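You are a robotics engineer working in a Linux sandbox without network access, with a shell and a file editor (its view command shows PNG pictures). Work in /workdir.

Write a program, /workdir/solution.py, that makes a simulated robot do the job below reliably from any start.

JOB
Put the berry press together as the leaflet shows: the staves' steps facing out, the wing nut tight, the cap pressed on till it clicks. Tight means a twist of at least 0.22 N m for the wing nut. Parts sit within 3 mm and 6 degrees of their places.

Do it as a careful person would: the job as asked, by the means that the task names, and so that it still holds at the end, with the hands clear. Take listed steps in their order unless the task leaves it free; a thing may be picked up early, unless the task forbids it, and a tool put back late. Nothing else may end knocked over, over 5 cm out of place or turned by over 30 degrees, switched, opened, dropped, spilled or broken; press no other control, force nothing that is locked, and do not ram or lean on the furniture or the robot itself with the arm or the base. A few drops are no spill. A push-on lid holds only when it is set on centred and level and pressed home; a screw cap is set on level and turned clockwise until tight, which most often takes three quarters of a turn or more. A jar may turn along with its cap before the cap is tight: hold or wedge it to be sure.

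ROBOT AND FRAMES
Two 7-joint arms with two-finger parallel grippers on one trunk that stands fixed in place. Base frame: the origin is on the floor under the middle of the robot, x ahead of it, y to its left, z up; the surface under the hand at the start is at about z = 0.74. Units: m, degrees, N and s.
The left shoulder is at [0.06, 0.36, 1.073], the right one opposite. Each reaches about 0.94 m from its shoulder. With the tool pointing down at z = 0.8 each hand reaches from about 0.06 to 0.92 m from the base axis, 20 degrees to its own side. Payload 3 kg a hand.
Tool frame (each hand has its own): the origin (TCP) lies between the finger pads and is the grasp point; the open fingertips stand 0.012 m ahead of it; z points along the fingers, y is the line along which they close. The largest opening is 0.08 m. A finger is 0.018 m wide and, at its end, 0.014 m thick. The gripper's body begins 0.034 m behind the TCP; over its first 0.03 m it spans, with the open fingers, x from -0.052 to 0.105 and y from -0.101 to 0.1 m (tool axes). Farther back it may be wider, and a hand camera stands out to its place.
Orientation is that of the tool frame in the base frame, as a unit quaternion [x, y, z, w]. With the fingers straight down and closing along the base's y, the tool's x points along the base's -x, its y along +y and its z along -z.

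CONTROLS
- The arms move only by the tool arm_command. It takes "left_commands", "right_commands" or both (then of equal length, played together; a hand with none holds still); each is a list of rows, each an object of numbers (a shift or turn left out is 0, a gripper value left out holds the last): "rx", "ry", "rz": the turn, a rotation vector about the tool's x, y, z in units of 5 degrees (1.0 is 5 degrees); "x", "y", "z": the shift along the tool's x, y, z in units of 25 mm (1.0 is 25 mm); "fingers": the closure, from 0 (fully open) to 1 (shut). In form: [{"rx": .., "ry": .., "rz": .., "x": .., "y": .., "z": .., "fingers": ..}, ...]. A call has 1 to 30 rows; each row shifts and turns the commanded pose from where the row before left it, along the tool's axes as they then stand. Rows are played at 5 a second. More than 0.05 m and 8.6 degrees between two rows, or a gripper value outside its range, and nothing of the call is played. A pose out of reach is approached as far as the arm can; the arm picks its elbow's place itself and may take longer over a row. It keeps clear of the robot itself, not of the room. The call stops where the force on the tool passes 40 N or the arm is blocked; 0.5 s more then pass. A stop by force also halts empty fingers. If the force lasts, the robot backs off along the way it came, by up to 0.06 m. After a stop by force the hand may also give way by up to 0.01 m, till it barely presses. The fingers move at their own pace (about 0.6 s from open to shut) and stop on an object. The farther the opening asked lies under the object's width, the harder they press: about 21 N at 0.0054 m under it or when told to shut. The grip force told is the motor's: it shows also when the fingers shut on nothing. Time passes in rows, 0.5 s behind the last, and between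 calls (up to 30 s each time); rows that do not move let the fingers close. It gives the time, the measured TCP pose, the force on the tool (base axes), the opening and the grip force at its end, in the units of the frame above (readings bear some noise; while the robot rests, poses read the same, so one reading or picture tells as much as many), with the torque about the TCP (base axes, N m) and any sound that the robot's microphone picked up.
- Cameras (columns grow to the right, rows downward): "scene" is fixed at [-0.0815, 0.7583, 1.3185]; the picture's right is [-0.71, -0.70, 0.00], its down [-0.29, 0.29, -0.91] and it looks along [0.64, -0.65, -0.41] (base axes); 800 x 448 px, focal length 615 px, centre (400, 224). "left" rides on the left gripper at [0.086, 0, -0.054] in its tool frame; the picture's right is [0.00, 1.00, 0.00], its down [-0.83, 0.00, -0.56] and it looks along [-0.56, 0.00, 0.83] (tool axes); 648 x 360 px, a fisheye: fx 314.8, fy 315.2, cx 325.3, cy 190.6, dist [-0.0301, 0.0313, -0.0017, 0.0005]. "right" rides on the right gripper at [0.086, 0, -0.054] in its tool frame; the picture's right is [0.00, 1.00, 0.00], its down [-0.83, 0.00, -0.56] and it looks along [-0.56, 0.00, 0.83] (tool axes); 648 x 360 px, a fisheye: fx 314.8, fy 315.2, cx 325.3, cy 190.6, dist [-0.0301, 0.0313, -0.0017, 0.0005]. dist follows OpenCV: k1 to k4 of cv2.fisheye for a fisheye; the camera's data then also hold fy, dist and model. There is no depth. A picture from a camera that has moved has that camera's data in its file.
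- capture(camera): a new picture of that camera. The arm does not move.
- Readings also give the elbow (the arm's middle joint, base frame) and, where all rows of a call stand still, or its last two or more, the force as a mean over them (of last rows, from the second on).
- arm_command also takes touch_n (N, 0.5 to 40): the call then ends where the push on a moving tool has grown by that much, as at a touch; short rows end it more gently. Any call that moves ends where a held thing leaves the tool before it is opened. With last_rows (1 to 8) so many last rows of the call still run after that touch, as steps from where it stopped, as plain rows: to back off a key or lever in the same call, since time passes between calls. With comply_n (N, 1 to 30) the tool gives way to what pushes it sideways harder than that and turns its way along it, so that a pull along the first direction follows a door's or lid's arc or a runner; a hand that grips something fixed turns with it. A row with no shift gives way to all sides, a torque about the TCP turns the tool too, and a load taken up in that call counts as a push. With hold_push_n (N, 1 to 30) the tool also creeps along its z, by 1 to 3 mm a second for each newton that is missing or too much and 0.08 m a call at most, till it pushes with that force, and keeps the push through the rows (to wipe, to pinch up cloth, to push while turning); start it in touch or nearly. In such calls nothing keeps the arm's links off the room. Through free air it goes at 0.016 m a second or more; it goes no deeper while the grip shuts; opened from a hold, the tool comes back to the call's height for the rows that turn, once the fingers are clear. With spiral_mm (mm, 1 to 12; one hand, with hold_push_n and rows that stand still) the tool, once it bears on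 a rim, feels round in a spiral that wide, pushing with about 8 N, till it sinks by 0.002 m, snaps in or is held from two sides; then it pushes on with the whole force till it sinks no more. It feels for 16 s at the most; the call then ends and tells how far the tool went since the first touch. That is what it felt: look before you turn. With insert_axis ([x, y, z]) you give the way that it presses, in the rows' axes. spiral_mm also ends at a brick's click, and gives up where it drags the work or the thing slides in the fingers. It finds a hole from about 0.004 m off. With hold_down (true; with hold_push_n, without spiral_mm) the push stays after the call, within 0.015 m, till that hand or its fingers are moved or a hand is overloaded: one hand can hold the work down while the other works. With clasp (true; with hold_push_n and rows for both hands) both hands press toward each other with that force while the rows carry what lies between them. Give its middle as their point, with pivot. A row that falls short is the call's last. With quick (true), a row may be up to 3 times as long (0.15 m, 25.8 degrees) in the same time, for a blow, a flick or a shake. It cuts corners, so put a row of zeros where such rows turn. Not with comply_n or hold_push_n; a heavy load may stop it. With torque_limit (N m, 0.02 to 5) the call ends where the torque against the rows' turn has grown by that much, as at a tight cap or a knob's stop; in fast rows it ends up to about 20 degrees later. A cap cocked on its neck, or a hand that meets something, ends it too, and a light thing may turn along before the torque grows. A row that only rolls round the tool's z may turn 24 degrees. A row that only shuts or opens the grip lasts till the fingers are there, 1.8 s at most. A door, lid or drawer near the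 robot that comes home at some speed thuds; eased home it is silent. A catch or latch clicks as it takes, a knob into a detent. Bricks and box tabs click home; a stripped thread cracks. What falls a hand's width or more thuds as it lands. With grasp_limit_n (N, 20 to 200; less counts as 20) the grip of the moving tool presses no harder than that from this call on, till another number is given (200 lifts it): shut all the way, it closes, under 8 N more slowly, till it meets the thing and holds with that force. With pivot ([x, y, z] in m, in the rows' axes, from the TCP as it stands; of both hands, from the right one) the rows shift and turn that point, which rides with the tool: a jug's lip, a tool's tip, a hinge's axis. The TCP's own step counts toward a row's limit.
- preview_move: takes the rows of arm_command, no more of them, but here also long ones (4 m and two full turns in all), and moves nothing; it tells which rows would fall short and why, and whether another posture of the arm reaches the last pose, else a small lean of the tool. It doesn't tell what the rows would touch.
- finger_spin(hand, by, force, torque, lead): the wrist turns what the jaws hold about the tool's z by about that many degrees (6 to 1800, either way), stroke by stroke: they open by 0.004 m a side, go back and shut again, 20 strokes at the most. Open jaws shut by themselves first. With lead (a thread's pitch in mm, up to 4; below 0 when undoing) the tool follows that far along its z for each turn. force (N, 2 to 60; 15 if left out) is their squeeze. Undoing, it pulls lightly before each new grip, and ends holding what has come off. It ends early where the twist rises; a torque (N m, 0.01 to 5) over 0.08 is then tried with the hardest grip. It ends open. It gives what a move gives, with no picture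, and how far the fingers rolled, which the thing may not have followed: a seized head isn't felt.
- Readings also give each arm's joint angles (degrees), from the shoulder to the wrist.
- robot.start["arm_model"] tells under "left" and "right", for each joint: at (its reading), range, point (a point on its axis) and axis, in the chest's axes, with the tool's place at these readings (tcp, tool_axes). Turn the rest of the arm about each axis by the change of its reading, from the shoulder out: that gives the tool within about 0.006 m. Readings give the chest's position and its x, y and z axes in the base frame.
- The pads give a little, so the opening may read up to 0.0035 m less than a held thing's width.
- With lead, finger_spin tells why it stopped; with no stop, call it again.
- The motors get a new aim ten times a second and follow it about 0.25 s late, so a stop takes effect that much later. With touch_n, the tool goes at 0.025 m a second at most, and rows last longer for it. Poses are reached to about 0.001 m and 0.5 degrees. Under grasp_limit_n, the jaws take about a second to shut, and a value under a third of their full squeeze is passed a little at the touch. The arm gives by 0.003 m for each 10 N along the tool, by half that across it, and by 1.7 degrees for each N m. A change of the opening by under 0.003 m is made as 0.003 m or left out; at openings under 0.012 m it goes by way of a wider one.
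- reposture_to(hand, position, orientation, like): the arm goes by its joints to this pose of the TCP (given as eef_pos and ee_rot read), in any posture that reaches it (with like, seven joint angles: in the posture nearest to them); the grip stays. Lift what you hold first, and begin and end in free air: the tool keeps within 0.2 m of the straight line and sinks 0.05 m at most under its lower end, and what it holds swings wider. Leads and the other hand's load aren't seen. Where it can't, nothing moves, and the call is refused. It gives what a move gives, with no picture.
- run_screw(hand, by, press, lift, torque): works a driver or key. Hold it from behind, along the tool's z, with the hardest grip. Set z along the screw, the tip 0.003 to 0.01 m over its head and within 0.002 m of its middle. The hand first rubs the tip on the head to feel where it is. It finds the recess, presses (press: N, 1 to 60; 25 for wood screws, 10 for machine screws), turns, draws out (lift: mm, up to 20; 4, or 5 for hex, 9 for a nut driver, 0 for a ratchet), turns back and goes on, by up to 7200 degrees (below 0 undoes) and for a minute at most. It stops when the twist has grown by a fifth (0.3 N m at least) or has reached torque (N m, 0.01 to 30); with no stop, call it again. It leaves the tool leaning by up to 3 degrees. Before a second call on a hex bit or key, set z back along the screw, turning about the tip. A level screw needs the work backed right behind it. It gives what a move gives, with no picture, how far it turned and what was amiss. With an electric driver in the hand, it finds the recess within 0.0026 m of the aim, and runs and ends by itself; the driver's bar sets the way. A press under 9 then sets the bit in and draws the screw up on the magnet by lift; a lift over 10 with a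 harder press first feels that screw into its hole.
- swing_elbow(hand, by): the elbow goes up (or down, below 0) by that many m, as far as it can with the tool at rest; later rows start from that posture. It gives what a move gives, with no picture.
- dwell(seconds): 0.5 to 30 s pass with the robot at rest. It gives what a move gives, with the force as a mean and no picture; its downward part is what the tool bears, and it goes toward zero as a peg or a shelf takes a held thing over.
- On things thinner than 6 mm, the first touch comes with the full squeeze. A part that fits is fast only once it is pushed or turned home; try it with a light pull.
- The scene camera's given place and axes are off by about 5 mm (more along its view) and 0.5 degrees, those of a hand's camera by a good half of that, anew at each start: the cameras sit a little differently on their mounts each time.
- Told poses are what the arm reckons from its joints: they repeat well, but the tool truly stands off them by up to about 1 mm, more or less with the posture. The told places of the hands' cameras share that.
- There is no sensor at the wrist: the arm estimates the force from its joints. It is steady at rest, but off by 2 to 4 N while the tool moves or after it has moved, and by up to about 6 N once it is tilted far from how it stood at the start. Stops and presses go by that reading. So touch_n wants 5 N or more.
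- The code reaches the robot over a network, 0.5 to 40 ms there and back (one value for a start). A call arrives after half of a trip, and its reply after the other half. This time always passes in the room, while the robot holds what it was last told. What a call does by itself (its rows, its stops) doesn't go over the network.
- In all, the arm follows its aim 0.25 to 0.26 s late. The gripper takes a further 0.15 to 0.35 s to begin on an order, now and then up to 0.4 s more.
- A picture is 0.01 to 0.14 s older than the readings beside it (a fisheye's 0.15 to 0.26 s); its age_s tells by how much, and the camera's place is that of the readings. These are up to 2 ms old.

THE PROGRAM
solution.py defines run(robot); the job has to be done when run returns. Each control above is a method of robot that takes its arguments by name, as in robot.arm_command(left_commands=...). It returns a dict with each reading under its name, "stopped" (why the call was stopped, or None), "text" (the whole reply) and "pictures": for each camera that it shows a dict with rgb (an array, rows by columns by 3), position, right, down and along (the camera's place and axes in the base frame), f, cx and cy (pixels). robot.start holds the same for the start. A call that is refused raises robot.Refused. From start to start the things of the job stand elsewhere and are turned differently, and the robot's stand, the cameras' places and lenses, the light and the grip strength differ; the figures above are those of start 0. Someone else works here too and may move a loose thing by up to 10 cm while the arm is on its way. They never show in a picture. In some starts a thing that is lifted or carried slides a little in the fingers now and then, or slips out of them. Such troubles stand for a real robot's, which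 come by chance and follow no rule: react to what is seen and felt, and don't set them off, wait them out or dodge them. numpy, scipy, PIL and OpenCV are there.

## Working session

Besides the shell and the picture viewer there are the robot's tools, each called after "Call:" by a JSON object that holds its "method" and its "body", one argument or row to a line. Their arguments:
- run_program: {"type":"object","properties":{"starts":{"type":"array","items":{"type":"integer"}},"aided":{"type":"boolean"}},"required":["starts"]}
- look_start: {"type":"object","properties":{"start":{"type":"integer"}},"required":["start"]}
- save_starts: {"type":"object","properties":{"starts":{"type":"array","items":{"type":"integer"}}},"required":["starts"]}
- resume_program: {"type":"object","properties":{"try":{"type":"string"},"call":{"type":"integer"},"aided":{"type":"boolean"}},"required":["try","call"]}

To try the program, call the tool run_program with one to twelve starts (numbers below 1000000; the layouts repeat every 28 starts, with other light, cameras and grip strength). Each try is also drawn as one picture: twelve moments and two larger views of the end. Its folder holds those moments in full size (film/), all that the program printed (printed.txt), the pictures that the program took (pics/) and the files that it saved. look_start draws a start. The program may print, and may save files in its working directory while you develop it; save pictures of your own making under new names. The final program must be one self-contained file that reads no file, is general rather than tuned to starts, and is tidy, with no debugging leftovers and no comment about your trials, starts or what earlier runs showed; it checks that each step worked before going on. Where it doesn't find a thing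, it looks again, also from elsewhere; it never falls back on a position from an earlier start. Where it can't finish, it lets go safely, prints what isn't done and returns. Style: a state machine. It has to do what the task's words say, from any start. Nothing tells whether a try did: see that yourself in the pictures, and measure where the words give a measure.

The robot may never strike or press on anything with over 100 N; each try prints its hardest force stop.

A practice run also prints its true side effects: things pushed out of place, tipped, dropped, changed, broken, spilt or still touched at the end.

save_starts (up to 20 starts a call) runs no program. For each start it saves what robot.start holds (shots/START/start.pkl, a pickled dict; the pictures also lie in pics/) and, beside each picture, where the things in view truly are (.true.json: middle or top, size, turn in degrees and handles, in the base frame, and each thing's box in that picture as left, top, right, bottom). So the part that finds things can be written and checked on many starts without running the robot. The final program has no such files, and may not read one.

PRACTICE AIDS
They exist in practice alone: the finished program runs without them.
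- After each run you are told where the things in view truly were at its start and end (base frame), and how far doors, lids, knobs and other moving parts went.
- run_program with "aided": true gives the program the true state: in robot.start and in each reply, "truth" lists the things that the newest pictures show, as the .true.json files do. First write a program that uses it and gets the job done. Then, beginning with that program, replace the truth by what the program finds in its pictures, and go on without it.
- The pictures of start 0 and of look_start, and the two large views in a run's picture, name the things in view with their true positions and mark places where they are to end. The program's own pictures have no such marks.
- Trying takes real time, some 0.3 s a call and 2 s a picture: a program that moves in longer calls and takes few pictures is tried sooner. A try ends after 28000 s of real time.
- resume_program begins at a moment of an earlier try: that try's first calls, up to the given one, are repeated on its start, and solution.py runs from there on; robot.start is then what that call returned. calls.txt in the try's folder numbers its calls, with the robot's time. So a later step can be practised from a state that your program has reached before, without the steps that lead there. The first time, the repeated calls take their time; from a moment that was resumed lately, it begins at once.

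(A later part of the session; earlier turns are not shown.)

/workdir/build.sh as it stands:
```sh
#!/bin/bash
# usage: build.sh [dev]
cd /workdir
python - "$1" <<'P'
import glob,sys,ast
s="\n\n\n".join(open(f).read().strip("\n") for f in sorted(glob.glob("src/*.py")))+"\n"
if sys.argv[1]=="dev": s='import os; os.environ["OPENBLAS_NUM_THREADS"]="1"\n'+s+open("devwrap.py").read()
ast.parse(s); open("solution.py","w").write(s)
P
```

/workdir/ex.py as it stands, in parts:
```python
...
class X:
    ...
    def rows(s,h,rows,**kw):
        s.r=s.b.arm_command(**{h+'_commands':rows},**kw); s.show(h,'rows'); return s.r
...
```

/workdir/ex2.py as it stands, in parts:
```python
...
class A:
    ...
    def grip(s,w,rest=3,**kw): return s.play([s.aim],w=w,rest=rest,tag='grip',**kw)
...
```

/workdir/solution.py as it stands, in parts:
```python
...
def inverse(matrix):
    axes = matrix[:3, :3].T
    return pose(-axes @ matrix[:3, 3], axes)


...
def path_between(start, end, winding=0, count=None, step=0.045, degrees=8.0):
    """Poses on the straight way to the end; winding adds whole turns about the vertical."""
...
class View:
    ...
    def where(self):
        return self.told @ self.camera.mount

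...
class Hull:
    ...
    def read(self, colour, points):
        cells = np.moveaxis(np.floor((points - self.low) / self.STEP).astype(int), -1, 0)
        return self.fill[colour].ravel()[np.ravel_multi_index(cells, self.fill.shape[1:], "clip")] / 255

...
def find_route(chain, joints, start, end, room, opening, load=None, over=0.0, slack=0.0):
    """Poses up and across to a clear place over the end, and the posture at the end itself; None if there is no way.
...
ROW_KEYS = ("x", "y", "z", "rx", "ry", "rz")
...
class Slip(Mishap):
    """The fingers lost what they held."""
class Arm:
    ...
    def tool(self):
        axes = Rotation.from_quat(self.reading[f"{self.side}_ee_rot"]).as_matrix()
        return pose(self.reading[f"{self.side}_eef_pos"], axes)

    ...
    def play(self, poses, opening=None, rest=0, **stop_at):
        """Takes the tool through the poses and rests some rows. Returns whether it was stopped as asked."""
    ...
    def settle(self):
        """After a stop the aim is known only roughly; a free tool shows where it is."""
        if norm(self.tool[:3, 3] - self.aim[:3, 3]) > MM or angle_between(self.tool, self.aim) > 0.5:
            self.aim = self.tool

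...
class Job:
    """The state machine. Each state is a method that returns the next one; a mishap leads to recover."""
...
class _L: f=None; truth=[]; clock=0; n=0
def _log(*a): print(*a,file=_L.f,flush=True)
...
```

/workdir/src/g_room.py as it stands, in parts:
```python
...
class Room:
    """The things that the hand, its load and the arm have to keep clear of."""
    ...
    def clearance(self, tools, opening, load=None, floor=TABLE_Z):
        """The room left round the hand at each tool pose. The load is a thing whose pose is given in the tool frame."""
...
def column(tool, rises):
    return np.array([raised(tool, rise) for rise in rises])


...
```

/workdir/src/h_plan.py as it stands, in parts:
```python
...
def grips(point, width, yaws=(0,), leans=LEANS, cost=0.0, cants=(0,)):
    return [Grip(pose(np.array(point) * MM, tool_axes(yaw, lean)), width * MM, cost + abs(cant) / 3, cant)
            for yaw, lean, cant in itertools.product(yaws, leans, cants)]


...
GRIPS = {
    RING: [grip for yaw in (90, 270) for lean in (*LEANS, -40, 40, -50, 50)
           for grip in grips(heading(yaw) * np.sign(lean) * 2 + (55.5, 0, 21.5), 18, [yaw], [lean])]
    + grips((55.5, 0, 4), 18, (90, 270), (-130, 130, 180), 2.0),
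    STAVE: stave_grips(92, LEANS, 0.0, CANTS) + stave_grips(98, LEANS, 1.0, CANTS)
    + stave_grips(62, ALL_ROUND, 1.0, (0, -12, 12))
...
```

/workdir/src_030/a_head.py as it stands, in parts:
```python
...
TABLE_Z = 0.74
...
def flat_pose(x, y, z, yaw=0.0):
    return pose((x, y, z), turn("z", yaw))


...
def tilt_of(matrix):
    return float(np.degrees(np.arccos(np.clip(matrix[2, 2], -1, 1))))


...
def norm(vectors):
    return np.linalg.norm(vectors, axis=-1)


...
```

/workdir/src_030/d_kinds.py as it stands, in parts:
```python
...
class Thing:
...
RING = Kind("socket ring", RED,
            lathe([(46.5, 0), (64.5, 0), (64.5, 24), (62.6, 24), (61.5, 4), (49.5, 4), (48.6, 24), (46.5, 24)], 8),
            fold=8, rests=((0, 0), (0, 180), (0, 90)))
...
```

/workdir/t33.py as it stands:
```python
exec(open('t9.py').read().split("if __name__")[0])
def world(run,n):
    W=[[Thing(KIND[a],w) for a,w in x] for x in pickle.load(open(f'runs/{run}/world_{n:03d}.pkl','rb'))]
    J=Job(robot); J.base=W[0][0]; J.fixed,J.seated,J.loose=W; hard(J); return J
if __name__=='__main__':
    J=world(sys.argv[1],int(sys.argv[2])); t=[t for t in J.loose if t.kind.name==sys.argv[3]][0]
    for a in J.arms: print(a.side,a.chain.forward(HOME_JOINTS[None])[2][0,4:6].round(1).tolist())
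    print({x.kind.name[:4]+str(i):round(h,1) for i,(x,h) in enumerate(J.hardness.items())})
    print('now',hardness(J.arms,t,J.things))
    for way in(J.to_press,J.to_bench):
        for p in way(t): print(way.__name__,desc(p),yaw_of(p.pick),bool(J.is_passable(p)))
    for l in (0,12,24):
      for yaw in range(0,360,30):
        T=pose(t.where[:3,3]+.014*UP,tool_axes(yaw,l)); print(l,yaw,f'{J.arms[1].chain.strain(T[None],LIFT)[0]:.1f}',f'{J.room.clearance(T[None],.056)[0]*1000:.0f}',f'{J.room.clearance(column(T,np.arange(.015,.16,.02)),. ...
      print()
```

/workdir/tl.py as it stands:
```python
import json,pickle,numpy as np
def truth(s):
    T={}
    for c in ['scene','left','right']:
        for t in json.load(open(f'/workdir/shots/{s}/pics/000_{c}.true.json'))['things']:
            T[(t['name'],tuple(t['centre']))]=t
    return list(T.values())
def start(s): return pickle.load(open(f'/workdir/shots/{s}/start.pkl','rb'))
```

```bash
cd /workdir; cat > t37.py <<'E'
import glob,re,numpy as np
for f in sorted(glob.glob('runs/0[23]*/log.txt')):
    base=None; last=None
    for l in open(f):
        if 'locate #' in l and '[' in l: base=np.array(l.split('[')[1].split(']')[0].split(),float)
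        if l.startswith('choose') and '[' in l: last=(l.split()[3],np.array(l.split('[')[1].split(']')[0].split(),float),'STAGE' in l)
        if 'held thing left' in l and last:
            p=np.array(l.split('[')[1].split(']')[0].split(),float)
            print(f.split('/')[1],last[0],'STAGE'*last[2],'from pick %.0f'%np.linalg.norm((p-last[1])[:2]),'to press %.0f'%np.linalg.norm((p-base)[:2]),'z%.0f'%p[2])
E
python t37.py
```

```text
023_start32 wing  from pick 387 to press 1 z910
023_start32 wing  from pick 385 to press 1 z949
024_start38 stave  from pick 2 to press 265 z958
024_start50 stave  from pick 2 to press 185 z932
027_start35 stave  from pick 2 to press 343 z956
027_start35 stave STAGE from pick 44 to press 357 z874
028_start43 socket  from pick 70 to press 287 z950
028_start43 stave  from pick 2 to press 134 z948
028_start43 stave  from pick 2 to press 265 z938
028_start43 pressing  from pick 1 to press 393 z895
028_start48 stave  from pick 227 to press 61 z1058
028_start48 spacer  from pick 7 to press 193 z896
028_start51 stave  from pick 3 to press 365 z952
028_start51 stave  from pick 18 to press 248 z878
029_start53 socket  from pick 84 to press 234 z912
029_start53 stave  from pick 2 to press 115 z957
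029_start53 stave  from pick 9 to press 340 z980
029_start56 stave  from pick 2 to press 355 z946
029_start56 pressing  from pick 33 to press 158 z959
029_start56 washer  from pick 1 to press 389 z873
029_start57 stave STAGE from pick 59 to press 387 z893
029_start57 stave  from pick 2 to press 145 z957
029_start57 spacer  from pick 1 to press 384 z872
029_start57 washer  from pick 108 to press 352 z894
029_start57 wing  from pick 1 to press 215 z875
029_start62 stave  from pick 276 to press 92 z1017
029_start62 washer  from pick 1 to press 320 z839
029_start62 wing  from pick 35 to press 279 z909
029_start62 wing  from pick 3 to press 277 z876
030_start72 stave  from pick 1 to press 243 z941
031_start109 stave  from pick 1 to press 120 z953
031_start109 wing  from pick 2 to press 422 z878
031_start111 stave  from pick 1 to press 148 z939
031_start111 stave  from pick 85 to press 393 z921
031_start111 stave  from pick 5 to press 197 z964
031_start111 stave  from pick 3 to press 284 z954
031_start111 stave  from pick 3 to press 200 z947
031_start92 stave  from pick 2 to press 382 z959
031_start92 spacer  from pick 1 to press 307 z885
```

```bash
cd /workdir; cat > sab2.py <<'E'

# ---- sabotage: open the fingers late in a carry
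_carry=Job.carry
def carry(J):
    p=J.trip; k=p.thing.kind; _L.sab=getattr(_L,'sab',None) or dict(rng=np.random.default_rng(int(J.robot.start['left_eef_pos'][0]*1e4)+SEED),done={})
    S=_L.sab; key=(k.name,len(J.seated))
    if key not in S['done'] and p.goal.on_press:
        S['done'][key]=1
        if S['rng'].random()<CHANCE.get(k,0):
            a=J.arm; a.settle(); r=find_route(a.chain,a.joints,a.tool,p.over_target,J.room,p.grip.width,p.load)[0]
            fine=np.concatenate([path_between(x,y,step=.049,degrees=8.4) for x,y in zip([a.aim,*r],r)])
            d=norm((fine[:,:3,3]-J.base.where[:3,3])[:,:2]); n=int(np.argmax(d<max(d[-1]+.002,S['rng'].uniform(.05,.16))))
            n=max(n-2,1); a.play(fine[:n]); aim=a.aim; rows=[]
            for w in fine[n:n+4]:
                st=inverse(aim)@w; aim=w; rows.append(dict(zip(ROW_KEYS,np.r_[st[:3,3]/.025,Rotation.from_matrix(st[:3,:3]).as_rotvec(degrees=True)/5].tolist())))
            rows[0]['fingers']=float(1-min(p.grip.width+.012,.08)/.08)
            a.reading=J.robot.arm_command(**{a.side+'_commands':rows})
            a.aim=a.tool; a.holding=False; _log('  SABOTAGE',k.name,n,a.tool[:3,3]*1000,a.reading.get('heard')); raise Slip('sabotage')
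    return _carry(J)
Job.carry=carry
E
./build.sh dev; (cat sab2.py; echo 'SEED=0; CHANCE={STAVE:.15,RING:.15,HOOP:.15,PLATE:.15,SPACER:.15,WASHER:.15,NUT:.15,CAP:.15}') >> solution.py; python -c "import ast;ast.parse(open('solution.py').read())"
```

```text
(no output)
```

Call:
{"method": "run_program", "body": {
  "starts": [114,115,116,117,118,119],
  "aided": true
}}

```text
start 114: the program ran to its end; ended at 2966 s after 1320 calls; force stops 0; side effects: none; picture: runs/032_start114/film.png
truly, at the start (base frame, m): socket ring middle [0.563, -0.075, 0.752], turned -88.0 degrees; oak stave middle [0.537, 0.293, 0.787], turned -55.0 degrees; oak stave middle [0.462, 0.288, 0.787], turned -126.0 degrees; oak stave middle [0.678, 0.314, 0.787], turned -64.0 degrees; oak stave middle [0.854, 0.307, 0.787], turned 111.0 degrees; oak stave middle [0.806, 0.532, 0.787], turned 145.0 degrees; oak stave middle [0.814, 0.204, 0.787], turned -137.0 degrees; oak stave middle [0.564, 0.198, 0.787], turned -106.0 degrees; oak stave middle [0.843, 0.143, 0.787], turned -165.0 degrees; top hoop middle [0.749, -0.11, 0.749], turned -61.0 degrees; pressing plate middle [0.563, 0.073, 0.766], turned 67.0 degrees; spacer block middle [0.599, 0.554, 0.752], turned 41.0 degrees; spacer block middle [0.883, 0.476, 0.752], turned 126.0 degrees; thrust washer middle [0.677, -0.357, 0.744], turned 153.0 degrees; wing nut middle [0.605, -0.367, 0.75], turned -63.0 degrees; spindle cap middle [0.631, -0.297, 0.749], turned 87.0 degrees
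truly, at the end (base frame, m): socket ring middle [0.73, 0.1, 0.787], turned 0.0 degrees; oak stave middle [0.769, 0.139, 0.827], turned 45.0 degrees; oak stave middle [0.786, 0.101, 0.827], turned 0.0 degrees; oak stave middle [0.77, 0.061, 0.826], turned -45.0 degrees; oak stave middle [0.731, 0.156, 0.827], turned 90.0 degrees; oak stave middle [0.691, 0.061, 0.826], turned -135.0 degrees; oak stave middle [0.675, 0.1, 0.826], turned 180.0 degrees; oak stave middle [0.691, 0.139, 0.827], turned 135.0 degrees; oak stave middle [0.73, 0.044, 0.826], turned -90.0 degrees; top hoop middle [0.729, 0.099, 0.861], turned -90.0 degrees; pressing plate middle [0.731, 0.1, 0.809], turned 57.0 degrees; spacer block middle [0.73, 0.101, 0.871], turned 26.0 degrees; spacer block middle [0.73, 0.1, 0.847], turned 82.0 degrees; thrust washer middle [0.73, 0.1, 0.887], turned 153.0 degrees; wing nut middle [0.73, 0.1, 0.901], turned -150.0 degrees; spindle cap middle [0.73, 0.1, 0.922], turned 70.0 degrees
carry: sabotage
carry: sabotage
try_again: the stave won't go in
try_again: the stave won't go in
try_again: the stave won't go in
try_again: the stave won't go in
try_again: the stave won't go in
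try_again: the stave won't go in
carry: sabotage
The press is together.

start 115: the program ran to its end; ended at 1612 s after 704 calls; force stops 0; side effects: none; picture: runs/032_start115/film.png
truly, at the start (base frame, m): socket ring middle [0.529, -0.302, 0.752], turned 26.0 degrees; oak stave middle [0.526, 0.232, 0.787], turned 4.0 degrees; oak stave middle [0.635, 0.169, 0.787], turned 164.0 degrees; oak stave middle [0.454, 0.277, 0.787], turned 147.0 degrees; oak stave middle [0.646, -0.195, 0.787], turned -18.0 degrees; oak stave middle [0.75, 0.357, 0.787], turned 69.0 degrees; oak stave middle [0.612, 0.221, 0.787], turned -69.0 degrees; oak stave middle [0.793, -0.005, 0.787], turned 148.0 degrees; oak stave middle [0.772, 0.081, 0.787], turned -115.0 degrees; top hoop middle [0.885, -0.361, 0.749], turned -13.0 degrees; pressing plate middle [0.454, -0.129, 0.766], turned -140.0 degrees; spacer block middle [0.641, 0.438, 0.752], turned 114.0 degrees; spacer block middle [0.467, 0.403, 0.752], turned 140.0 degrees; thrust washer middle [0.6, -0.501, 0.744], turned 56.0 degrees; wing nut middle [0.78, -0.172, 0.75], turned 136.0 degrees; spindle cap middle [0.72, -0.5, 0.749], turned 130.0 degrees
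truly, at the end (base frame, m): socket ring middle [0.679, -0.05, 0.787], turned 90.0 degrees; oak stave middle [0.641, -0.089, 0.826], turned -135.0 degrees; oak stave middle [0.64, -0.011, 0.827], turned 135.0 degrees; oak stave middle [0.624, -0.05, 0.827], turned -180.0 degrees; oak stave middle [0.735, -0.05, 0.827], turned 0.0 degrees; oak stave middle [0.68, -0.105, 0.826], turned -90.0 degrees; oak stave middle [0.719, -0.089, 0.826], turned -45.0 degrees; oak stave middle [0.679, 0.005, 0.827], turned 90.0 degrees; oak stave middle [0.719, -0.011, 0.826], turned 45.0 degrees; top hoop middle [0.68, -0.051, 0.861], turned 90.0 degrees; pressing plate middle [0.68, -0.051, 0.809], turned -137.0 degrees; spacer block middle [0.68, -0.05, 0.871], turned 75.0 degrees; spacer block middle [0.68, -0.05, 0.847], turned 98.0 degrees; thrust washer middle [0.68, -0.05, 0.887], turned 131.0 degrees; wing nut middle [0.68, -0.05, 0.901], turned 61.0 degrees; spindle cap middle [0.68, -0.05, 0.922], turned 175.0 degrees
carry: sabotage
carry: the part slipped out of the fingers
carry: the part slipped out of the fingers
carry: sabotage
The press is together.

start 116: the program ran to its end; ended at 1215 s after 503 calls; force stops 0; side effects: none; picture: runs/032_start116/film.png
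truly, at the start (base frame, m): socket ring middle [0.589, -0.239, 0.752], turned -82.0 degrees; oak stave middle [0.415, 0.127, 0.787], turned 61.0 degrees; oak stave middle [0.685, 0.115, 0.787], turned -8.0 degrees; oak stave middle [0.834, 0.247, 0.787], turned -126.0 degrees; oak stave middle [0.792, 0.058, 0.787], turned -159.0 degrees; oak stave middle [0.746, 0.103, 0.787], turned -157.0 degrees; oak stave middle [0.832, -0.018, 0.787], turned 161.0 degrees; oak stave middle [0.907, 0.353, 0.787], turned 37.0 degrees; oak stave middle [0.414, 0.268, 0.787], turned -163.0 degrees; top hoop middle [0.905, -0.383, 0.749], turned 27.0 degrees; pressing plate middle [0.586, 0.224, 0.766], turned -20.0 degrees; spacer block middle [0.828, 0.167, 0.752], turned -1.0 degrees; spacer block middle [0.618, 0.387, 0.752], turned 159.0 degrees; thrust washer middle [0.56, -0.085, 0.744], turned -150.0 degrees; wing nut middle [0.448, -0.308, 0.75], turned 127.0 degrees; spindle cap middle [0.702, -0.444, 0.749], turned 74.0 degrees
truly, at the end (base frame, m): socket ring middle [0.679, 0.0, 0.787], turned -45.0 degrees; oak stave middle [0.624, 0.0, 0.827], turned 180.0 degrees; oak stave middle [0.641, -0.039, 0.827], turned -135.0 degrees; oak stave middle [0.735, 0.0, 0.826], turned 0.0 degrees; oak stave middle [0.68, -0.055, 0.826], turned -90.0 degrees; oak stave middle [0.679, 0.056, 0.826], turned 90.0 degrees; oak stave middle [0.64, 0.039, 0.827], turned 135.0 degrees; oak stave middle [0.718, -0.039, 0.826], turned -45.0 degrees; oak stave middle [0.719, 0.039, 0.826], turned 45.0 degrees; top hoop middle [0.68, -0.001, 0.861], turned 90.0 degrees; pressing plate middle [0.68, 0.0, 0.809], turned -31.0 degrees; spacer block middle [0.68, 0.0, 0.847], turned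 -27.0 degrees; spacer block middle [0.68, -0.001, 0.871], turned 124.0 degrees; thrust washer middle [0.68, 0.0, 0.887], turned -135.0 degrees; wing nut middle [0.68, 0.0, 0.901], turned 73.0 degrees; spindle cap middle [0.68, 0.0, 0.922], turned 107.0 degrees
grasp: the fingers didn't close on the top hoop
carry: sabotage
The press is together.

start 117: the program ran to its end; ended at 1952 s after 836 calls; force stops 0; side effects: none; picture: runs/032_start117/film.png
truly, at the start (base frame, m): socket ring middle [0.611, -0.181, 0.752], turned 179.0 degrees; oak stave middle [0.552, 0.197, 0.787], turned 172.0 degrees; oak stave middle [0.797, 0.144, 0.787], turned 170.0 degrees; oak stave middle [0.64, 0.392, 0.787], turned 26.0 degrees; oak stave middle [0.53, 0.422, 0.787], turned 128.0 degrees; oak stave middle [0.636, 0.221, 0.787], turned -119.0 degrees; oak stave middle [0.822, 0.305, 0.787], turned 21.0 degrees; oak stave middle [0.564, 0.104, 0.787], turned 151.0 degrees; oak stave middle [0.81, 0.416, 0.787], turned -31.0 degrees; top hoop middle [0.792, -0.222, 0.749], turned 178.0 degrees; pressing plate middle [0.473, 0.088, 0.766], turned -19.0 degrees; spacer block middle [0.674, 0.486, 0.752], turned 52.0 degrees; spacer block middle [0.573, 0.338, 0.752], turned -108.0 degrees; thrust washer middle [0.645, -0.44, 0.744], turned -129.0 degrees; wing nut middle [0.775, -0.383, 0.75], turned -49.0 degrees; spindle cap middle [0.685, -0.355, 0.749], turned 156.0 degrees
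truly, at the end (base frame, m): socket ring middle [0.68, 0.05, 0.787], turned -90.0 degrees; oak stave middle [0.719, 0.089, 0.827], turned 45.0 degrees; oak stave middle [0.68, 0.105, 0.827], turned 90.0 degrees; oak stave middle [0.735, 0.051, 0.826], turned 0.0 degrees; oak stave middle [0.64, 0.011, 0.826], turned -136.0 degrees; oak stave middle [0.624, 0.051, 0.826], turned 180.0 degrees; oak stave middle [0.68, -0.005, 0.827], turned -90.0 degrees; oak stave middle [0.641, 0.089, 0.827], turned 135.0 degrees; oak stave middle [0.719, 0.011, 0.827], turned -45.0 degrees; top hoop middle [0.68, 0.049, 0.861], turned -90.0 degrees; pressing plate middle [0.476, 0.192, 0.768], turned 18.0 degrees; spacer block middle [0.674, 0.486, 0.752], turned 52.0 degrees; spacer block middle [0.573, 0.338, 0.752], turned -108.0 degrees; thrust washer middle [0.645, -0.44, 0.744], turned -129.0 degrees; wing nut middle [0.775, -0.383, 0.75], turned -49.0 degrees; spindle cap middle [0.685, -0.355, 0.749], turned 156.0 degrees
carry: sabotage
carry: sabotage
line_up: the stave has slid too far in the fingers
carry: sabotage
carry: sabotage
choose: no pressing plate can be taken
choose: no pressing plate can be taken
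choose: no pressing plate can be taken
choose: no pressing plate can be taken
choose: no pressing plate can be taken
NOT DONE: pressing plate not on, spacer not on, spacer not on, washer not on, wing nut not on, cap not on, wing nut not tight, cap not clicked home

start 118: the program ran to its end; ended at 4709 s after 2164 calls; force stops 0; side effects: none; picture: runs/032_start118/film.png
truly, at the start (base frame, m): socket ring middle [0.634, -0.221, 0.752], turned -97.0 degrees; oak stave middle [0.528, 0.018, 0.787], turned 159.0 degrees; oak stave middle [0.785, -0.006, 0.787], turned 111.0 degrees; oak stave middle [0.777, 0.088, 0.787], turned -144.0 degrees; oak stave middle [0.833, 0.268, 0.787], turned 66.0 degrees; oak stave middle [0.499, 0.331, 0.787], turned -67.0 degrees; oak stave middle [0.74, 0.381, 0.787], turned -167.0 degrees; oak stave middle [0.621, 0.391, 0.787], turned 56.0 degrees; oak stave middle [0.522, -0.157, 0.787], turned -70.0 degrees; top hoop middle [0.85, -0.385, 0.749], turned 81.0 degrees; pressing plate middle [0.537, 0.143, 0.766], turned -104.0 degrees; spacer block middle [0.643, 0.123, 0.752], turned -104.0 degrees; spacer block middle [0.924, 0.274, 0.752], turned -38.0 degrees; thrust washer middle [0.629, -0.365, 0.744], turned -2.0 degrees; wing nut middle [0.486, -0.297, 0.75], turned -53.0 degrees; spindle cap middle [0.658, -0.476, 0.749], turned -32.0 degrees
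truly, at the end (base frame, m): socket ring middle [0.605, -0.252, 0.752], turned 45.0 degrees; oak stave middle [0.528, 0.018, 0.787], turned 159.0 degrees; oak stave middle [0.785, -0.006, 0.787], turned 111.0 degrees; oak stave middle [0.777, 0.088, 0.787], turned -144.0 degrees; oak stave middle [0.833, 0.268, 0.787], turned 66.0 degrees; oak stave middle [0.499, 0.331, 0.787], turned -67.0 degrees; oak stave middle [0.74, 0.381, 0.787], turned -167.0 degrees; oak stave middle [0.621, 0.391, 0.787], turned 56.0 degrees; oak stave middle [0.462, -0.118, 0.745], turned 141.0 degrees; top hoop middle [0.85, -0.385, 0.749], turned 81.0 degrees; pressing plate middle [0.537, 0.143, 0.766], turned -104.0 degrees; spacer block middle [0.643, 0.123, 0.752], turned -104.0 degrees; spacer block middle [0.924, 0.274, 0.752], turned -38.0 degrees; thrust washer middle [0.629, -0.365, 0.744], turned -2.0 degrees; wing nut middle [0.486, -0.297, 0.75], turned -53.0 degrees; spindle cap middle [0.658, -0.476, 0.749], turned -32.0 degrees
carry: sabotage
grasp: the fingers didn't close on the socket ring
NOT DONE: socket ring not on, stave not on, stave not on, stave not on, stave not on, stave not on, stave not on, stave not on, stave not on, top hoop not on, pressing plate not on, spacer not on, spacer not on, washer not on, wing nut not on, cap not on, wing nut not tight, cap not clicked home

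start 119: the program ran to its end; ended at 1545 s after 672 calls; force stops 0; side effects: none; picture: runs/032_start119/film.png
truly, at the start (base frame, m): socket ring middle [0.716, -0.18, 0.752], turned -121.0 degrees; oak stave middle [0.561, 0.022, 0.787], turned -35.0 degrees; oak stave middle [0.804, 0.067, 0.787], turned 27.0 degrees; oak stave middle [0.594, -0.125, 0.787], turned -144.0 degrees; oak stave middle [0.494, 0.059, 0.787], turned -88.0 degrees; oak stave middle [0.657, 0.139, 0.787], turned -163.0 degrees; oak stave middle [0.851, 0.18, 0.787], turned 6.0 degrees; oak stave middle [0.644, 0.444, 0.787], turned 172.0 degrees; oak stave middle [0.72, 0.119, 0.787], turned 164.0 degrees; top hoop middle [0.851, -0.4, 0.749], turned -85.0 degrees; pressing plate middle [0.541, 0.184, 0.766], turned -58.0 degrees; spacer block middle [0.781, 0.501, 0.752], turned 162.0 degrees; spacer block middle [0.94, 0.388, 0.752], turned 99.0 degrees; thrust washer middle [0.542, -0.381, 0.744], turned 102.0 degrees; wing nut middle [0.52, -0.113, 0.75], turned -154.0 degrees; spindle cap middle [0.678, -0.324, 0.749], turned 71.0 degrees
truly, at the end (base frame, m): socket ring middle [0.68, 0.0, 0.787], turned 90.0 degrees; oak stave middle [0.719, -0.039, 0.826], turned -45.0 degrees; oak stave middle [0.624, -0.001, 0.826], turned -180.0 degrees; oak stave middle [0.641, -0.04, 0.826], turned -135.0 degrees; oak stave middle [0.719, 0.039, 0.827], turned 45.0 degrees; oak stave middle [0.68, 0.054, 0.827], turned 90.0 degrees; oak stave middle [0.735, 0.0, 0.826], turned 0.0 degrees; oak stave middle [0.641, 0.038, 0.827], turned 135.0 degrees; oak stave middle [0.68, -0.056, 0.827], turned -90.0 degrees; top hoop middle [0.68, -0.002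, 0.861], turned 90.0 degrees; pressing plate middle [0.681, 0.0, 0.809], turned -86.0 degrees; spacer block middle [0.679, 0.0, 0.871], turned 121.0 degrees; spacer block middle [0.68, 0.0, 0.847], turned 25.0 degrees; thrust washer middle [0.68, -0.001, 0.887], turned 117.0 degrees; wing nut middle [0.68, 0.0, 0.901], turned -115.0 degrees; spindle cap middle [0.68, 0.0, 0.922], turned 99.0 degrees
carry: sabotage
grasp: the fingers didn't close on the stave
carry: sabotage
The press is together.
```

```bash
cd /workdir; grep "^choose\|FAILED\|SABO\|drag\|take_stock" runs/032_start118/log.txt | sed 's/stav:0\.[0-9]* //g; s/spac:0\.[0-9]* //g; s/rack:.... //; s/wing:.*//' | cut -c1-170 | head -44
```

```text
  take_stock #40 t64.2 sock:0.58 pres:0.84 top :0.71 
choose #40 t64.2 socket ring [ 632.4 -221.1  752. ] right w18 l40 z21 c8.4 cpu2.3
  SABOTAGE socket ring 16 [ 693.1 -131.9  968.3] thud
  take_stock #89 t180.5 sock:0.75([ 644.9 -263.6  752. ] tilt180) pres:0.79 top :0.71 stav:0.76([ 459.  -118.2  745.5] tilt90) 
choose #89 t180.5 socket ring STAGE [ 644.9 -263.6  752. ] right w18 l180 z4 c24.8 cpu0.9
  take_stock #141 t293.2 sock:0.77([ 602.2 -250.3  752. ] tilt180) pres:0.80 top :0.73 stav:0.74([ 458.7 -117.9  745.5] tilt90) 
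choose #141 t293.2 socket ring STAGE [ 602.2 -250.3  752. ] right w18 l180 z4 c24.8 cpu1.2
  take_stock #193 t403.4 sock:0.79([ 602.7 -250.2  752. ] tilt180) pres:0.82 top :0.75 stav:0.75([ 459.2 -118.   745.5] tilt90) 
choose #193 t403.4 socket ring STAGE [ 602.7 -250.2  752. ] right w18 l180 z4 c24.8 cpu1.2
  take_stock #245 t514.0 sock:0.77([ 602.5 -249.8  752. ] tilt180) pres:0.82 top :0.74 stav:0.74([ 459.2 -118.1  745.5] tilt90) 
choose #245 t514.0 socket ring STAGE [ 602.5 -249.8  752. ] right w18 l180 z4 c24.8 cpu1.3
  take_stock #297 t626.2 sock:0.78([ 602.6 -250.1  752. ] tilt180) pres:0.77 top :0.75 stav:0.73([ 459.  -118.   745.5] tilt90) 
choose #297 t626.2 socket ring STAGE [ 602.6 -250.1  752. ] left w18 l180 z4 c25.7 cpu1.3
  take_stock #348 t742.2 sock:0.78([ 602.3 -250.2  752. ] tilt180) pres:0.80 top :0.74 stav:0.76([ 459.2 -118.1  745.5] tilt90) 
choose #348 t742.2 socket ring STAGE [ 602.3 -250.2  752. ] left w18 l180 z4 c26.6 cpu1.2
  take_stock #400 t858.3 sock:0.79([ 601.8 -251.1  752. ] tilt180) pres:0.78 top :0.72 stav:0.74([ 459.  -117.7  745.5] tilt90) 
choose #400 t858.3 socket ring STAGE [ 601.8 -251.1  752. ] left w18 l180 z4 c26.6 cpu1.3
  take_stock #452 t972.6 sock:0.77([ 602.9 -252.5  752. ] tilt180) pres:0.81 top :0.74 stav:0.73([ 459.1 -118.   745.5] tilt90) 
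choose #452 t972.6 socket ring STAGE [ 602.9 -252.5  752. ] left w18 l180 z4 c26.6 cpu1.2
  take_stock #505 t1086.3 sock:0.77([ 602.9 -251.6  752. ] tilt180) pres:0.80 top :0.76 stav:0.75([ 459.  -118.1  745.5] tilt90) 
choose #505 t1086.3 socket ring STAGE [ 602.9 -251.6  752. ] right w18 l180 z4 c24.8 cpu1.3
  take_stock #555 t1196.3 sock:0.55 pres:0.80 top :0.74 stav:0.76([ 458.7 -117.6  745.5] tilt90) 
choose #555 t1196.3 socket ring [ 602.3 -250.1  752. ] right w18 l40 z21 c8.3 cpu2.9
choose #560 t1236.0 socket ring STAGE [ 603.5 -249.6  752. ] right w18 l180 z4 c24.8 cpu1.3
grasp #565 t1248.7 FAILED Mishap the fingers didn't close on the socket ring
  take_stock #604 t1308.2 sock:0.74([ 687.5 -244.1  752. ] tilt180) pres:0.83 top :0.72 stav:0.75([ 459.  -118.1  745.5] tilt90) 
choose #604 t1308.2 socket ring STAGE [ 687.5 -244.1  752. ] right w18 l180 z4 c24.8 cpu0.8
  take_stock #656 t1421.3 sock:0.79([ 602.5 -250.2  752. ] tilt180) pres:0.80 top :0.74 stav:0.76([ 459.2 -118.1  745.5] tilt90) 
choose #656 t1421.3 socket ring STAGE [ 602.5 -250.2  752. ] left w18 l180 z4 c25.7 cpu1.4
  take_stock #707 t1537.6 sock:0.79([ 601.4 -251.5  752. ] tilt180) pres:0.82 top :0.73 stav:0.77([ 459.3 -118.4  745.5] tilt90) 
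choose #707 t1537.6 socket ring STAGE [ 601.4 -251.5  752. ] left w18 l180 z4 c26.6 cpu1.4
  take_stock #760 t1656.5 sock:0.78([ 602.4 -252.3  752. ] tilt180) pres:0.83 top :0.74 stav:0.76([ 459.2 -118.2  745.5] tilt90) 
choose #760 t1656.5 socket ring STAGE [ 602.4 -252.3  752. ] right w18 l180 z4 c24.8 cpu1.3
  take_stock #810 t1765.3 sock:0.77([ 602.9 -250.4  752. ] tilt180) pres:0.83 top :0.74 stav:0.74([ 459.1 -117.8  745.5] tilt90) 
choose #810 t1765.3 socket ring STAGE [ 602.9 -250.4  752. ] left w18 l180 z4 c25.7 cpu1.3
  take_stock #861 t1878.6 sock:0.77([ 601.4 -251.1  752. ] tilt180) pres:0.81 top :0.76 stav:0.75([ 459.  -118.1  745.5] tilt90) 
choose #861 t1878.6 socket ring STAGE [ 601.4 -251.1  752. ] left w18 l180 z4 c26.6 cpu1.3
  take_stock #914 t1994.9 sock:0.79([ 602.9 -252.2  752. ] tilt180) pres:0.81 top :0.75 stav:0.76([ 458.9 -117.7  745.5] tilt90) 
choose #914 t1994.9 socket ring STAGE [ 602.9 -252.2  752. ] right w18 l180 z4 c24.8 cpu1.2
  take_stock #964 t2103.2 sock:0.79([ 603.2 -250.3  752. ] tilt180) pres:0.83 top :0.71 stav:0.75([ 459.1 -117.8  745.5] tilt90) 
choose #964 t2103.2 socket ring STAGE [ 603.2 -250.3  752. ] right w18 l180 z4 c24.8 cpu1.3
  take_stock #1016 t2215.3 sock:0.55 pres:0.80 top :0.74 stav:0.75([ 459.  -118.   745.5] tilt90) 
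choose #1016 t2215.3 socket ring [ 602.4 -249.6  752. ] right w18 l40 z21 c8.3 cpu2.5
choose #1021 t2252.1 socket ring STAGE [ 603.4 -248.9  752. ] left w18 l180 z4 c25.7 cpu1.2
```

```bash
cd /workdir; grep "^choose\|FAILED\|SABO\|drag\|take_stock" runs/032_start117/log.txt | sed 's/stav:0\.[0-9]* //g; s/spac:0\.[0-9]* //g; s/rack:.... //; s/wing:.*//' | cut -c1-170 | tail -16; echo;  grep "^choose\|FAILED\|SABO\|drag\|take_stock" runs/032_start114/log.txt | sed 's/stav:0\.[0-9]* //g; s/spac:0\.[0-9]* //g; s/rack:.... //; s/wing:.*//' | cut -c1-170 | head -48
```

```text
  take_stock #590 t1322.0 pres:0.77([514.4 148.1 768.2] tilt126) 
choose #590 t1322.0 pressing plate DRAG [514.4 148.1 768.2] left w0 l126 z-23 c3.8 cpu42.1
  drag #599 t1373.7 
  take_stock #637 t1431.9 pres:0.76([516.3 148.4 768.2] tilt126) 
choose #637 t1431.9 pressing plate DRAG [516.3 148.4 768.2] left w0 l126 z-10 c3.9 cpu42.4
  drag #646 t1483.1 
  take_stock #685 t1542.3 pres:0.74([476.2 193.6 768.2] tilt126) 
choose #685 t1542.3 FAILED Mishap no pressing plate can be taken
  take_stock #722 t1635.6 pres:0.77([476.3 193.4 768.2] tilt126) 
choose #722 t1635.6 FAILED Mishap no pressing plate can be taken
  take_stock #759 t1727.0 pres:0.77([476.1 193.  768.2] tilt126) 
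choose #759 t1727.0 FAILED Mishap no pressing plate can be taken
  take_stock #797 t1823.0 pres:0.77([476.2 193.2 768.2] tilt126) 
choose #797 t1823.0 FAILED Mishap no pressing plate can be taken
  take_stock #835 t1918.5 pres:0.75([476.1 193.2 768.2] tilt126) 
choose #835 t1918.5 FAILED Mishap no pressing plate can be taken

  take_stock #39 t62.9 sock:0.59 pres:0.79 top :0.66 
choose #39 t62.9 socket ring [563.2 -75.5 752. ] right w18 l40 z21 c8.1 cpu3.8
choose #56 t134.2 stave [843.1 143.8 787.5] left w34 l12 z92 c2.2 cpu1.3
choose #75 t176.6 stave [854.3 308.2 787.5] left w34 l12 z92 c1.6 cpu1.7
  SABOTAGE stave 7 [692.6 138.9 954. ] thud
  take_stock #120 t254.2 pres:0.76 top :0.69 
choose #120 t254.2 stave [460.2 288.8 787.5] left w34 l0 z92 c1.0 cpu2.5
choose #137 t310.6 stave [814.1 204.6 787.5] left w8 l0 z98 c4.8 cpu3.4
choose #151 t338.8 stave [778.8 235.1 787.5] left w34 l12 z92 c1.6 cpu1.8
choose #165 t364.4 stave [563.3 198.5 787.5] left w34 l0 z98 c3.3 cpu6.7
  SABOTAGE stave 12 [ 671.2  127.1 1055.7] thud
  take_stock #211 t444.7 pres:0.73 top :0.68 stav:0.70([731.2 130.7 803.7] tilt89) 
choose #211 t444.7 stave [678.  315.5 787.5] left w34 l0 z98 c3.2 cpu9.3
choose #227 t505.3 stave [804.6 532.3 787.5] left w34 l0 z98 c3.2 cpu6.6
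try_again #256 t571.2 FAILED Mishap the stave won't go in
  take_stock #301 t645.1 pres:0.74 top :0.71 stav:0.72([731.3 130.5 803.7] tilt90) 
choose #301 t645.1 stave [579.8 425.6 787.5] left w34 l0 z98 c3.2 cpu8.6
try_again #333 t734.2 FAILED Mishap the stave won't go in
  take_stock #378 t807.8 pres:0.73 top :0.69 stav:0.67([731.2 130.3 803.8] tilt89) 
choose #378 t807.8 stave [582.2 424.1 787.5] left w34 l12 z98 c4.1 cpu8.2
try_again #410 t895.8 FAILED Mishap the stave won't go in
  take_stock #456 t970.6 pres:0.72 top :0.67 stav:0.70([731.4 130.7 803.5] tilt90) 
choose #456 t970.6 stave [578.6 425.6 787.5] left w34 l12 z98 c4.1 cpu8.9
try_again #488 t1060.1 FAILED Mishap the stave won't go in
  take_stock #533 t1135.2 pres:0.76 top :0.71 stav:0.72([731.7 130.4 803.7] tilt89) 
choose #533 t1135.2 stave [ 529.8 -125.1  787.5] right w8 l0 z98 c5.0 cpu14.8
choose #547 t1191.1 stave [535.9 293.8 787.5] left w34 l0 z98 c3.5 cpu7.2
try_again #594 t1281.9 FAILED Mishap the stave won't go in
  take_stock #640 t1360.6 pres:0.75 top :0.71 stav:0.68([730.2 124.5 803.8] tilt90) 
choose #640 t1360.6 stave [529.2 302.  787.5] left w34 l0 z98 c3.5 cpu7.6
try_again #689 t1477.8 FAILED Mishap the stave won't go in
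  take_stock #734 t1552.0 pres:0.74 top :0.70 stav:0.70([730.4 126.8 803.9] tilt89) 
choose #734 t1552.0 stave DRAG [730.4 126.8 803.9] left w0 l128 z10 c1.9 cpu30.8
  drag #744 t1611.5 
  take_stock #783 t1675.3 pres:0.76 top :0.71 stav:0.72([684.4 139.  803.5] tilt89) 
choose #783 t1675.3 stave DRAG [684.4 139.  803.5] left w0 l102 z28 c-2.2 cpu20.0
  drag #793 t1733.4 
  take_stock #834 t1802.5 pres:0.78 top :0.69 stav:0.81([627.6 190.1 745.5] tilt90) 
choose #834 t1802.5 stave STAGE [627.6 190.1 745.5] left w34 l90 z12 c13.6 cpu3.0
  take_stock #886 t1916.8 pres:0.73 top :0.70 stav:0.77([ 530.8 -127.6  745.5] tilt90) 
choose #886 t1916.8 stave STAGE [ 530.8 -127.6  745.5] right w34 l60 z62 c7.4 cpu4.3
  take_stock #938 t2033.5 pres:0.72 top :0.67 
choose #938 t2033.5 stave [482.9 421.6 787.5] left w34 l12 z98 c4.4 cpu6.2
choose #953 t2086.6 stave [ 531.4 -125.5  787.5] left w34 l0 z98 c3.3 cpu5.8
  SABOTAGE stave 20 [ 684.1  125.1 1002. ] thud
  take_stock #999 t2172.8 pres:0.75 top :0.73 stav:0.84([640.1 -86.9 745.5] tilt90) 
choose #999 t2172.8 stave STAGE [640.1 -86.9 745.5] right w34 l90 z12 c13.6 cpu4.1
  take_stock #1050 t2279.9 pres:0.72 top :0.68 stav:0.76([ 530.  -125.1  745.5] tilt90) 
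```

```bash
cd /workdir; ./build.sh dev; cat t9.py | head -60; cat > t38.py <<'E'
exec(open('t33.py').read().rsplit("if __name__",1)[0])
J=world('032_start118',141); t=[t for t in J.loose if t.kind is RING][0]
for lean in (180,160,150,140,130,120):
  for z in (4,2.5,1,-1):
    r=[]
    for off in (-4,-2,0,2,4):
        g=grips((55.5,off,z),18,[90],[lean])[0]; T=t.where@g.tool; R=Room([t])
        r.append(f'{R.clearance(T[None],g.opening)[0]*1000:.1f}/{R.clearance(column(T,np.arange(.015,.16,.02)),g.opening).min()*1000:.1f}')
    print(lean,z,r)
E
python t38.py
```

```text
import os; os.environ['OPENBLAS_NUM_THREADS']='1'
exec(open('dev.py').read())
import tl,types
robot=types.SimpleNamespace(start=tl.start(0))
def settle(t):
    k=t.kind; best=None
    for tw in same_poses(k):
        A=(t.where@tw)[:3,:3]
        for r in k.rests:
            a=np.arccos(np.clip(A[2]@r[2],-1,1))
            if best is None or a<best[0]-1e-6: best=(a,A,r)
    a,A,r=best; t.where=k.resting(Rotation.from_rotvec(unit(np.cross(A@r[2],UP))*a).as_matrix()@A,*t.middle[:2])
def desc(p):
    g=p.grip; t=p.thing
    if not p.goal: return f"{t.kind.name[:3]}-DRAG:{p.arm.side[0]} l{180-tilt_of(p.pick):.0f} {((p.target-t.where)[:2,3]*1000).round()}"
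    return f"{t.kind.name[:3]}{'' if p.goal.on_press else '-STAGE%.0f'%tilt_of(p.target)}:{p.arm.side[0]} w{g.width*1000:.0f} l{180-tilt_of(g.tool):.0f} z{g.tool[2,3]*1000:.0f} c{p.cost:.1f}"
def hard(J):
    built=built_press(J.base); J.hardness={t:hardness(J.arms,t,[t,*J.fixed,*built[:last_step(t.kind)]]) for t in J.loose if t.kind in GRIPS}
def step(J):
    J.choose(); p=J.trip; t=p.thing; d=desc(p); J.loose.remove(t); t.where=p.target
    if p.goal and p.goal.on_press: J.seated.append(t); J.tried=[]
    else: J.loose.append(t); settle(t); hard(J)
    return d
def job(K):
    J=Job(robot); J.base=K[0]; J.fixed=K[:3]; J.loose=K[3:]; J.tight=True; return J
def dry(K,name,upto=0,brief=True):
    J=job(K); t0=time.time(); hard(J); out=[]
    while len(J.wanting)>upto and J.trips<25:
        try: d=step(J)
        except Mishap as m: out.append(f'STUCK {m} {[(t.middle*1000).round() for t in J.loose if t.kind is J.wanting[0]]}'); break
        if not brief or '-' in d[:5] or (J.trip.cost>6 and d[:3]!='soc'): out.append(d)
    print(name,J.trips,'|'.join(out),round(time.time()-t0),flush=True); return J
def wld(s): return [Thing(KIND[n],w) for n,w in pickle.load(open(f'/workdir/world{s}.pkl','rb'))[1]]
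if __name__=='__main__':
  for s in sys.argv[1:]: dry(wld(s),s)
180 4 ['9.0/9.0', '9.0/9.0', '9.0/9.0', '9.0/9.0', '9.0/9.0']
180 2.5 ['9.0/9.0', '9.0/9.0', '9.0/9.0', '9.0/9.0', '9.0/9.0']
180 1 ['9.0/9.2', '9.0/9.2', '9.0/9.2', '9.0/9.2', '9.0/9.2']
180 -1 ['9.0/9.8', '9.0/9.8', '9.0/9.8', '9.0/9.8', '9.0/9.8']
160 4 ['9.0/8.9', '9.0/9.0', '9.0/9.0', '9.0/9.0', '8.9/9.0']
160 2.5 ['9.0/9.0', '9.0/9.0', '9.0/9.0', '9.0/9.0', '9.0/9.0']
160 1 ['9.0/9.0', '9.0/9.0', '9.0/9.0', '9.0/9.0', '9.0/9.0']
160 -1 ['9.0/9.2', '9.0/9.2', '9.0/9.1', '9.0/9.2', '9.0/9.2']
150 4 ['9.0/9.0', '9.0/9.0', '8.0/9.0', '6.9/9.0', '5.7/9.0']
150 2.5 ['9.0/9.0', '9.0/9.0', '8.8/9.0', '7.8/9.0', '6.8/9.0']
150 1 ['9.0/9.0', '9.0/9.0', '9.0/9.0', '8.9/9.0', '8.0/9.0']
150 -1 ['8.8/9.1', '9.0/9.1', '9.0/9.1', '9.0/9.1', '9.0/9.1']
140 4 ['-5.9/9.0', '-5.9/9.0', '-5.9/9.0', '-5.9/9.0', '-5.9/9.0']
140 2.5 ['-4.4/9.0', '-4.4/9.0', '-4.4/9.0', '-4.4/9.0', '-4.4/9.0']
140 1 ['-2.9/9.0', '-2.9/9.0', '-2.9/9.0', '-2.9/9.0', '-2.9/9.0']
140 -1 ['-0.9/9.1', '-0.9/9.1', '-0.9/9.1', '-0.9/9.1', '-0.9/9.1']
130 4 ['-26.0/-11.0', '-26.0/-11.0', '-26.0/-11.0', '-26.0/-11.0', '-26.0/-11.0']
130 2.5 ['-24.5/-9.5', '-24.5/-9.5', '-24.5/-9.5', '-24.5/-9.5', '-24.5/-9.5']
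130 1 ['-23.0/-8.0', '-23.0/-8.0', '-23.0/-8.0', '-23.0/-8.0', '-23.0/-8.0']
130 -1 ['-21.0/-6.0', '-21.0/-6.0', '-21.0/-6.0', '-21.0/-6.0', '-21.0/-6.0']
120 4 ['-44.7/-29.7', '-44.7/-29.7', '-44.7/-29.7', '-44.7/-29.7', '-44.7/-29.7']
120 2.5 ['-43.2/-28.2', '-43.2/-28.2', '-43.2/-28.2', '-43.2/-28.2', '-43.2/-28.2']
120 1 ['-41.7/-26.7', '-41.7/-26.7', '-41.7/-26.7', '-41.7/-26.7', '-41.7/-26.7']
120 -1 ['-39.7/-24.7', '-39.7/-24.7', '-39.7/-24.7', '-39.7/-24.7', '-39.7/-24.7']
```

```bash
cd /workdir; cat > t38.py <<'E'
exec(open('t33.py').read().rsplit("if __name__",1)[0])
J=world('032_start118',141); t=[t for t in J.loose if t.kind is RING][0]
for lean in (-150,-140,-130,-120):
  for z in (4,2.5,1,-1):
    r=[]
    for off in (-4,-2,0,2,4):
        g=grips((55.5,off,z),18,[90],[lean])[0]; T=t.where@g.tool; R=Room([t])
        r.append(f'{R.clearance(T[None],g.opening)[0]*1000:.1f}/{R.clearance(column(T,np.arange(.015,.16,.02)),g.opening).min()*1000:.1f}')
    print(lean,z,r, T[2,:3])
U=Thing(RING,flat_pose(.6,-.25,TABLE_Z))
for g in GRIPS[RING]:
    T=U.where@g.tool; R=Room([U]); print(f'{180-tilt_of(g.tool):.0f}',np.sign(T[2,0]),g.tool[:3,3]*1000,f'{R.clearance(T[None],g.opening)[0]*1000:.1f}',end=' | ')
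E
python t38.py
```

```text
-150 4 ['5.7/9.0', '6.9/9.0', '8.0/9.0', '9.0/9.0', '8.1/9.0'] [ 0.5   0.   -0.87]
-150 2.5 ['6.8/9.0', '7.8/9.0', '8.8/9.0', '9.0/9.0', '8.7/9.0'] [ 0.5   0.   -0.87]
-150 1 ['8.0/9.0', '8.9/9.0', '9.0/9.0', '9.0/9.0', '9.0/9.0'] [ 0.5   0.   -0.87]
-150 -1 ['9.0/9.1', '9.0/9.1', '9.0/9.1', '9.0/9.1', '8.8/9.1'] [ 0.5   0.   -0.87]
-140 4 ['3.3/9.0', '4.4/9.0', '5.7/9.0', '5.2/9.0', '4.1/9.0'] [ 0.64  0.   -0.77]
-140 2.5 ['4.0/9.0', '5.2/9.0', '6.5/9.0', '6.2/9.0', '5.1/9.0'] [ 0.64  0.   -0.77]
-140 1 ['4.9/9.0', '6.0/9.0', '7.2/9.0', '7.1/9.0', '6.1/9.0'] [ 0.64  0.   -0.77]
-140 -1 ['6.5/9.1', '7.4/9.1', '8.3/9.1', '8.4/9.1', '7.2/9.1'] [ 0.64  0.   -0.77]
-130 4 ['0.6/9.0', '1.5/9.0', '1.1/8.7', '0.3/7.5', '0.0/6.3'] [ 0.77  0.   -0.64]
-130 2.5 ['1.4/9.0', '2.6/9.0', '2.0/9.0', '0.6/8.2', '0.3/7.0'] [ 0.77  0.   -0.64]
-130 1 ['2.5/9.0', '3.6/9.0', '2.8/9.0', '1.5/9.0', '0.3/7.8'] [ 0.77  0.   -0.64]
-130 -1 ['3.8/9.1', '4.8/9.1', '3.6/9.1', '2.6/9.1', '1.2/8.9'] [ 0.77  0.   -0.64]
-120 4 ['-2.5/5.7', '-2.5/4.4', '-2.5/3.1', '-2.5/2.0', '-2.5/0.4'] [ 0.87  0.   -0.5 ]
-120 2.5 ['-1.0/6.2', '-1.0/5.0', '-1.0/3.6', '-1.0/2.6', '-1.0/1.1'] [ 0.87  0.   -0.5 ]
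-120 1 ['0.0/6.8', '0.3/5.6', '0.0/4.2', '0.0/2.9', '0.0/1.8'] [ 0.87  0.   -0.5 ]
-120 -1 ['0.9/7.5', '0.5/6.2', '0.3/5.0', '0.0/3.6', '0.0/2.6'] [ 0.87  0.   -0.5 ]
0 0.0 [55.5  0.  21.5] 9.0 | 6 -1.0 [55.5 -2.  21.5] 9.0 | 6 1.0 [55.5  2.  21.5] 9.0 | 12 -1.0 [55.5 -2.  21.5] 9.0 | 12 1.0 [55.5  2.  21.5] 9.0 | 18 -1.0 [55.5 -2.  21.5] 9.0 | 18 1.0 [55.5  2.  21.5] 9.0 | 24 -1.0 [55.5 -2.  21.5] 9.0 | 24 1.0 [55.5  2.  21.5] 9.0 | 35 -1.0 [55.5 -2.  21.5] 5.8 | 35 1.0 [55.5  2.  21.5] 6.5 | 45 -1.0 [55.5 -2.  21.5] -14.6 | 45 1.0 [55.5  2.  21.5] 4.0 | 40 -1.0 [55.5 -2.  21.5] -4.4 | 40 1.0 [55.5  2.  21.5] 5.2 | 50 -1.0 [55.5 -2.  21.5] -24.5 | 50 1.0 [55.5  2.  21.5] 2.6 | 0 0.0 [55.5  0.  21.5] 9.0 | 6 -1.0 [55.5  2.  21.5] 9.0 | 6 1.0 [55.5 -2.  21.5] 9.0 | 12 -1.0 [55.5  2.  21.5] 9.0 | 12 1.0 [55.5 -2.  21.5] 9.0 | 18 -1.0 [55.5  2.  21.5] 9.0 | 18 1.0 [55.5 -2.  21.5] 9.0 | 24 -1.0 [55.5  2.  21.5] 9.0 | 24 1.0 [55.5 -2.  21.5] 9.0 | 35 -1.0 [55.5  2.  21.5] 5.8 | 35 1.0 [55.5 -2.  21.5] 6.5 | 45 -1.0 [55.5  2.  21.5] -14.6 | 45 1.0 [55.5 -2.  21.5] 4.0 | 40 -1.0 [55.5  2.  21.5] -4.4 | 40 1.0 [55.5 -2.  21.5] 5.2 | 50 -1.0 [55.5  2.  21.5] -24.5 | 50 1.0 [55.5 -2.  21.5] 2.6 | 130 -1.0 [55.5  0.   4. ] -190.1 | 130 1.0 [55.5  0.   4. ] -190.1 | 180 1.0 [55.5  0.   4. ] -236.0 | 130 -1.0 [55.5  0.   4. ] -190.1 | 130 1.0 [55.5  0.   4. ] -190.1 | 180 1.0 [55.5  0.   4. ] -236.0 | 
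```

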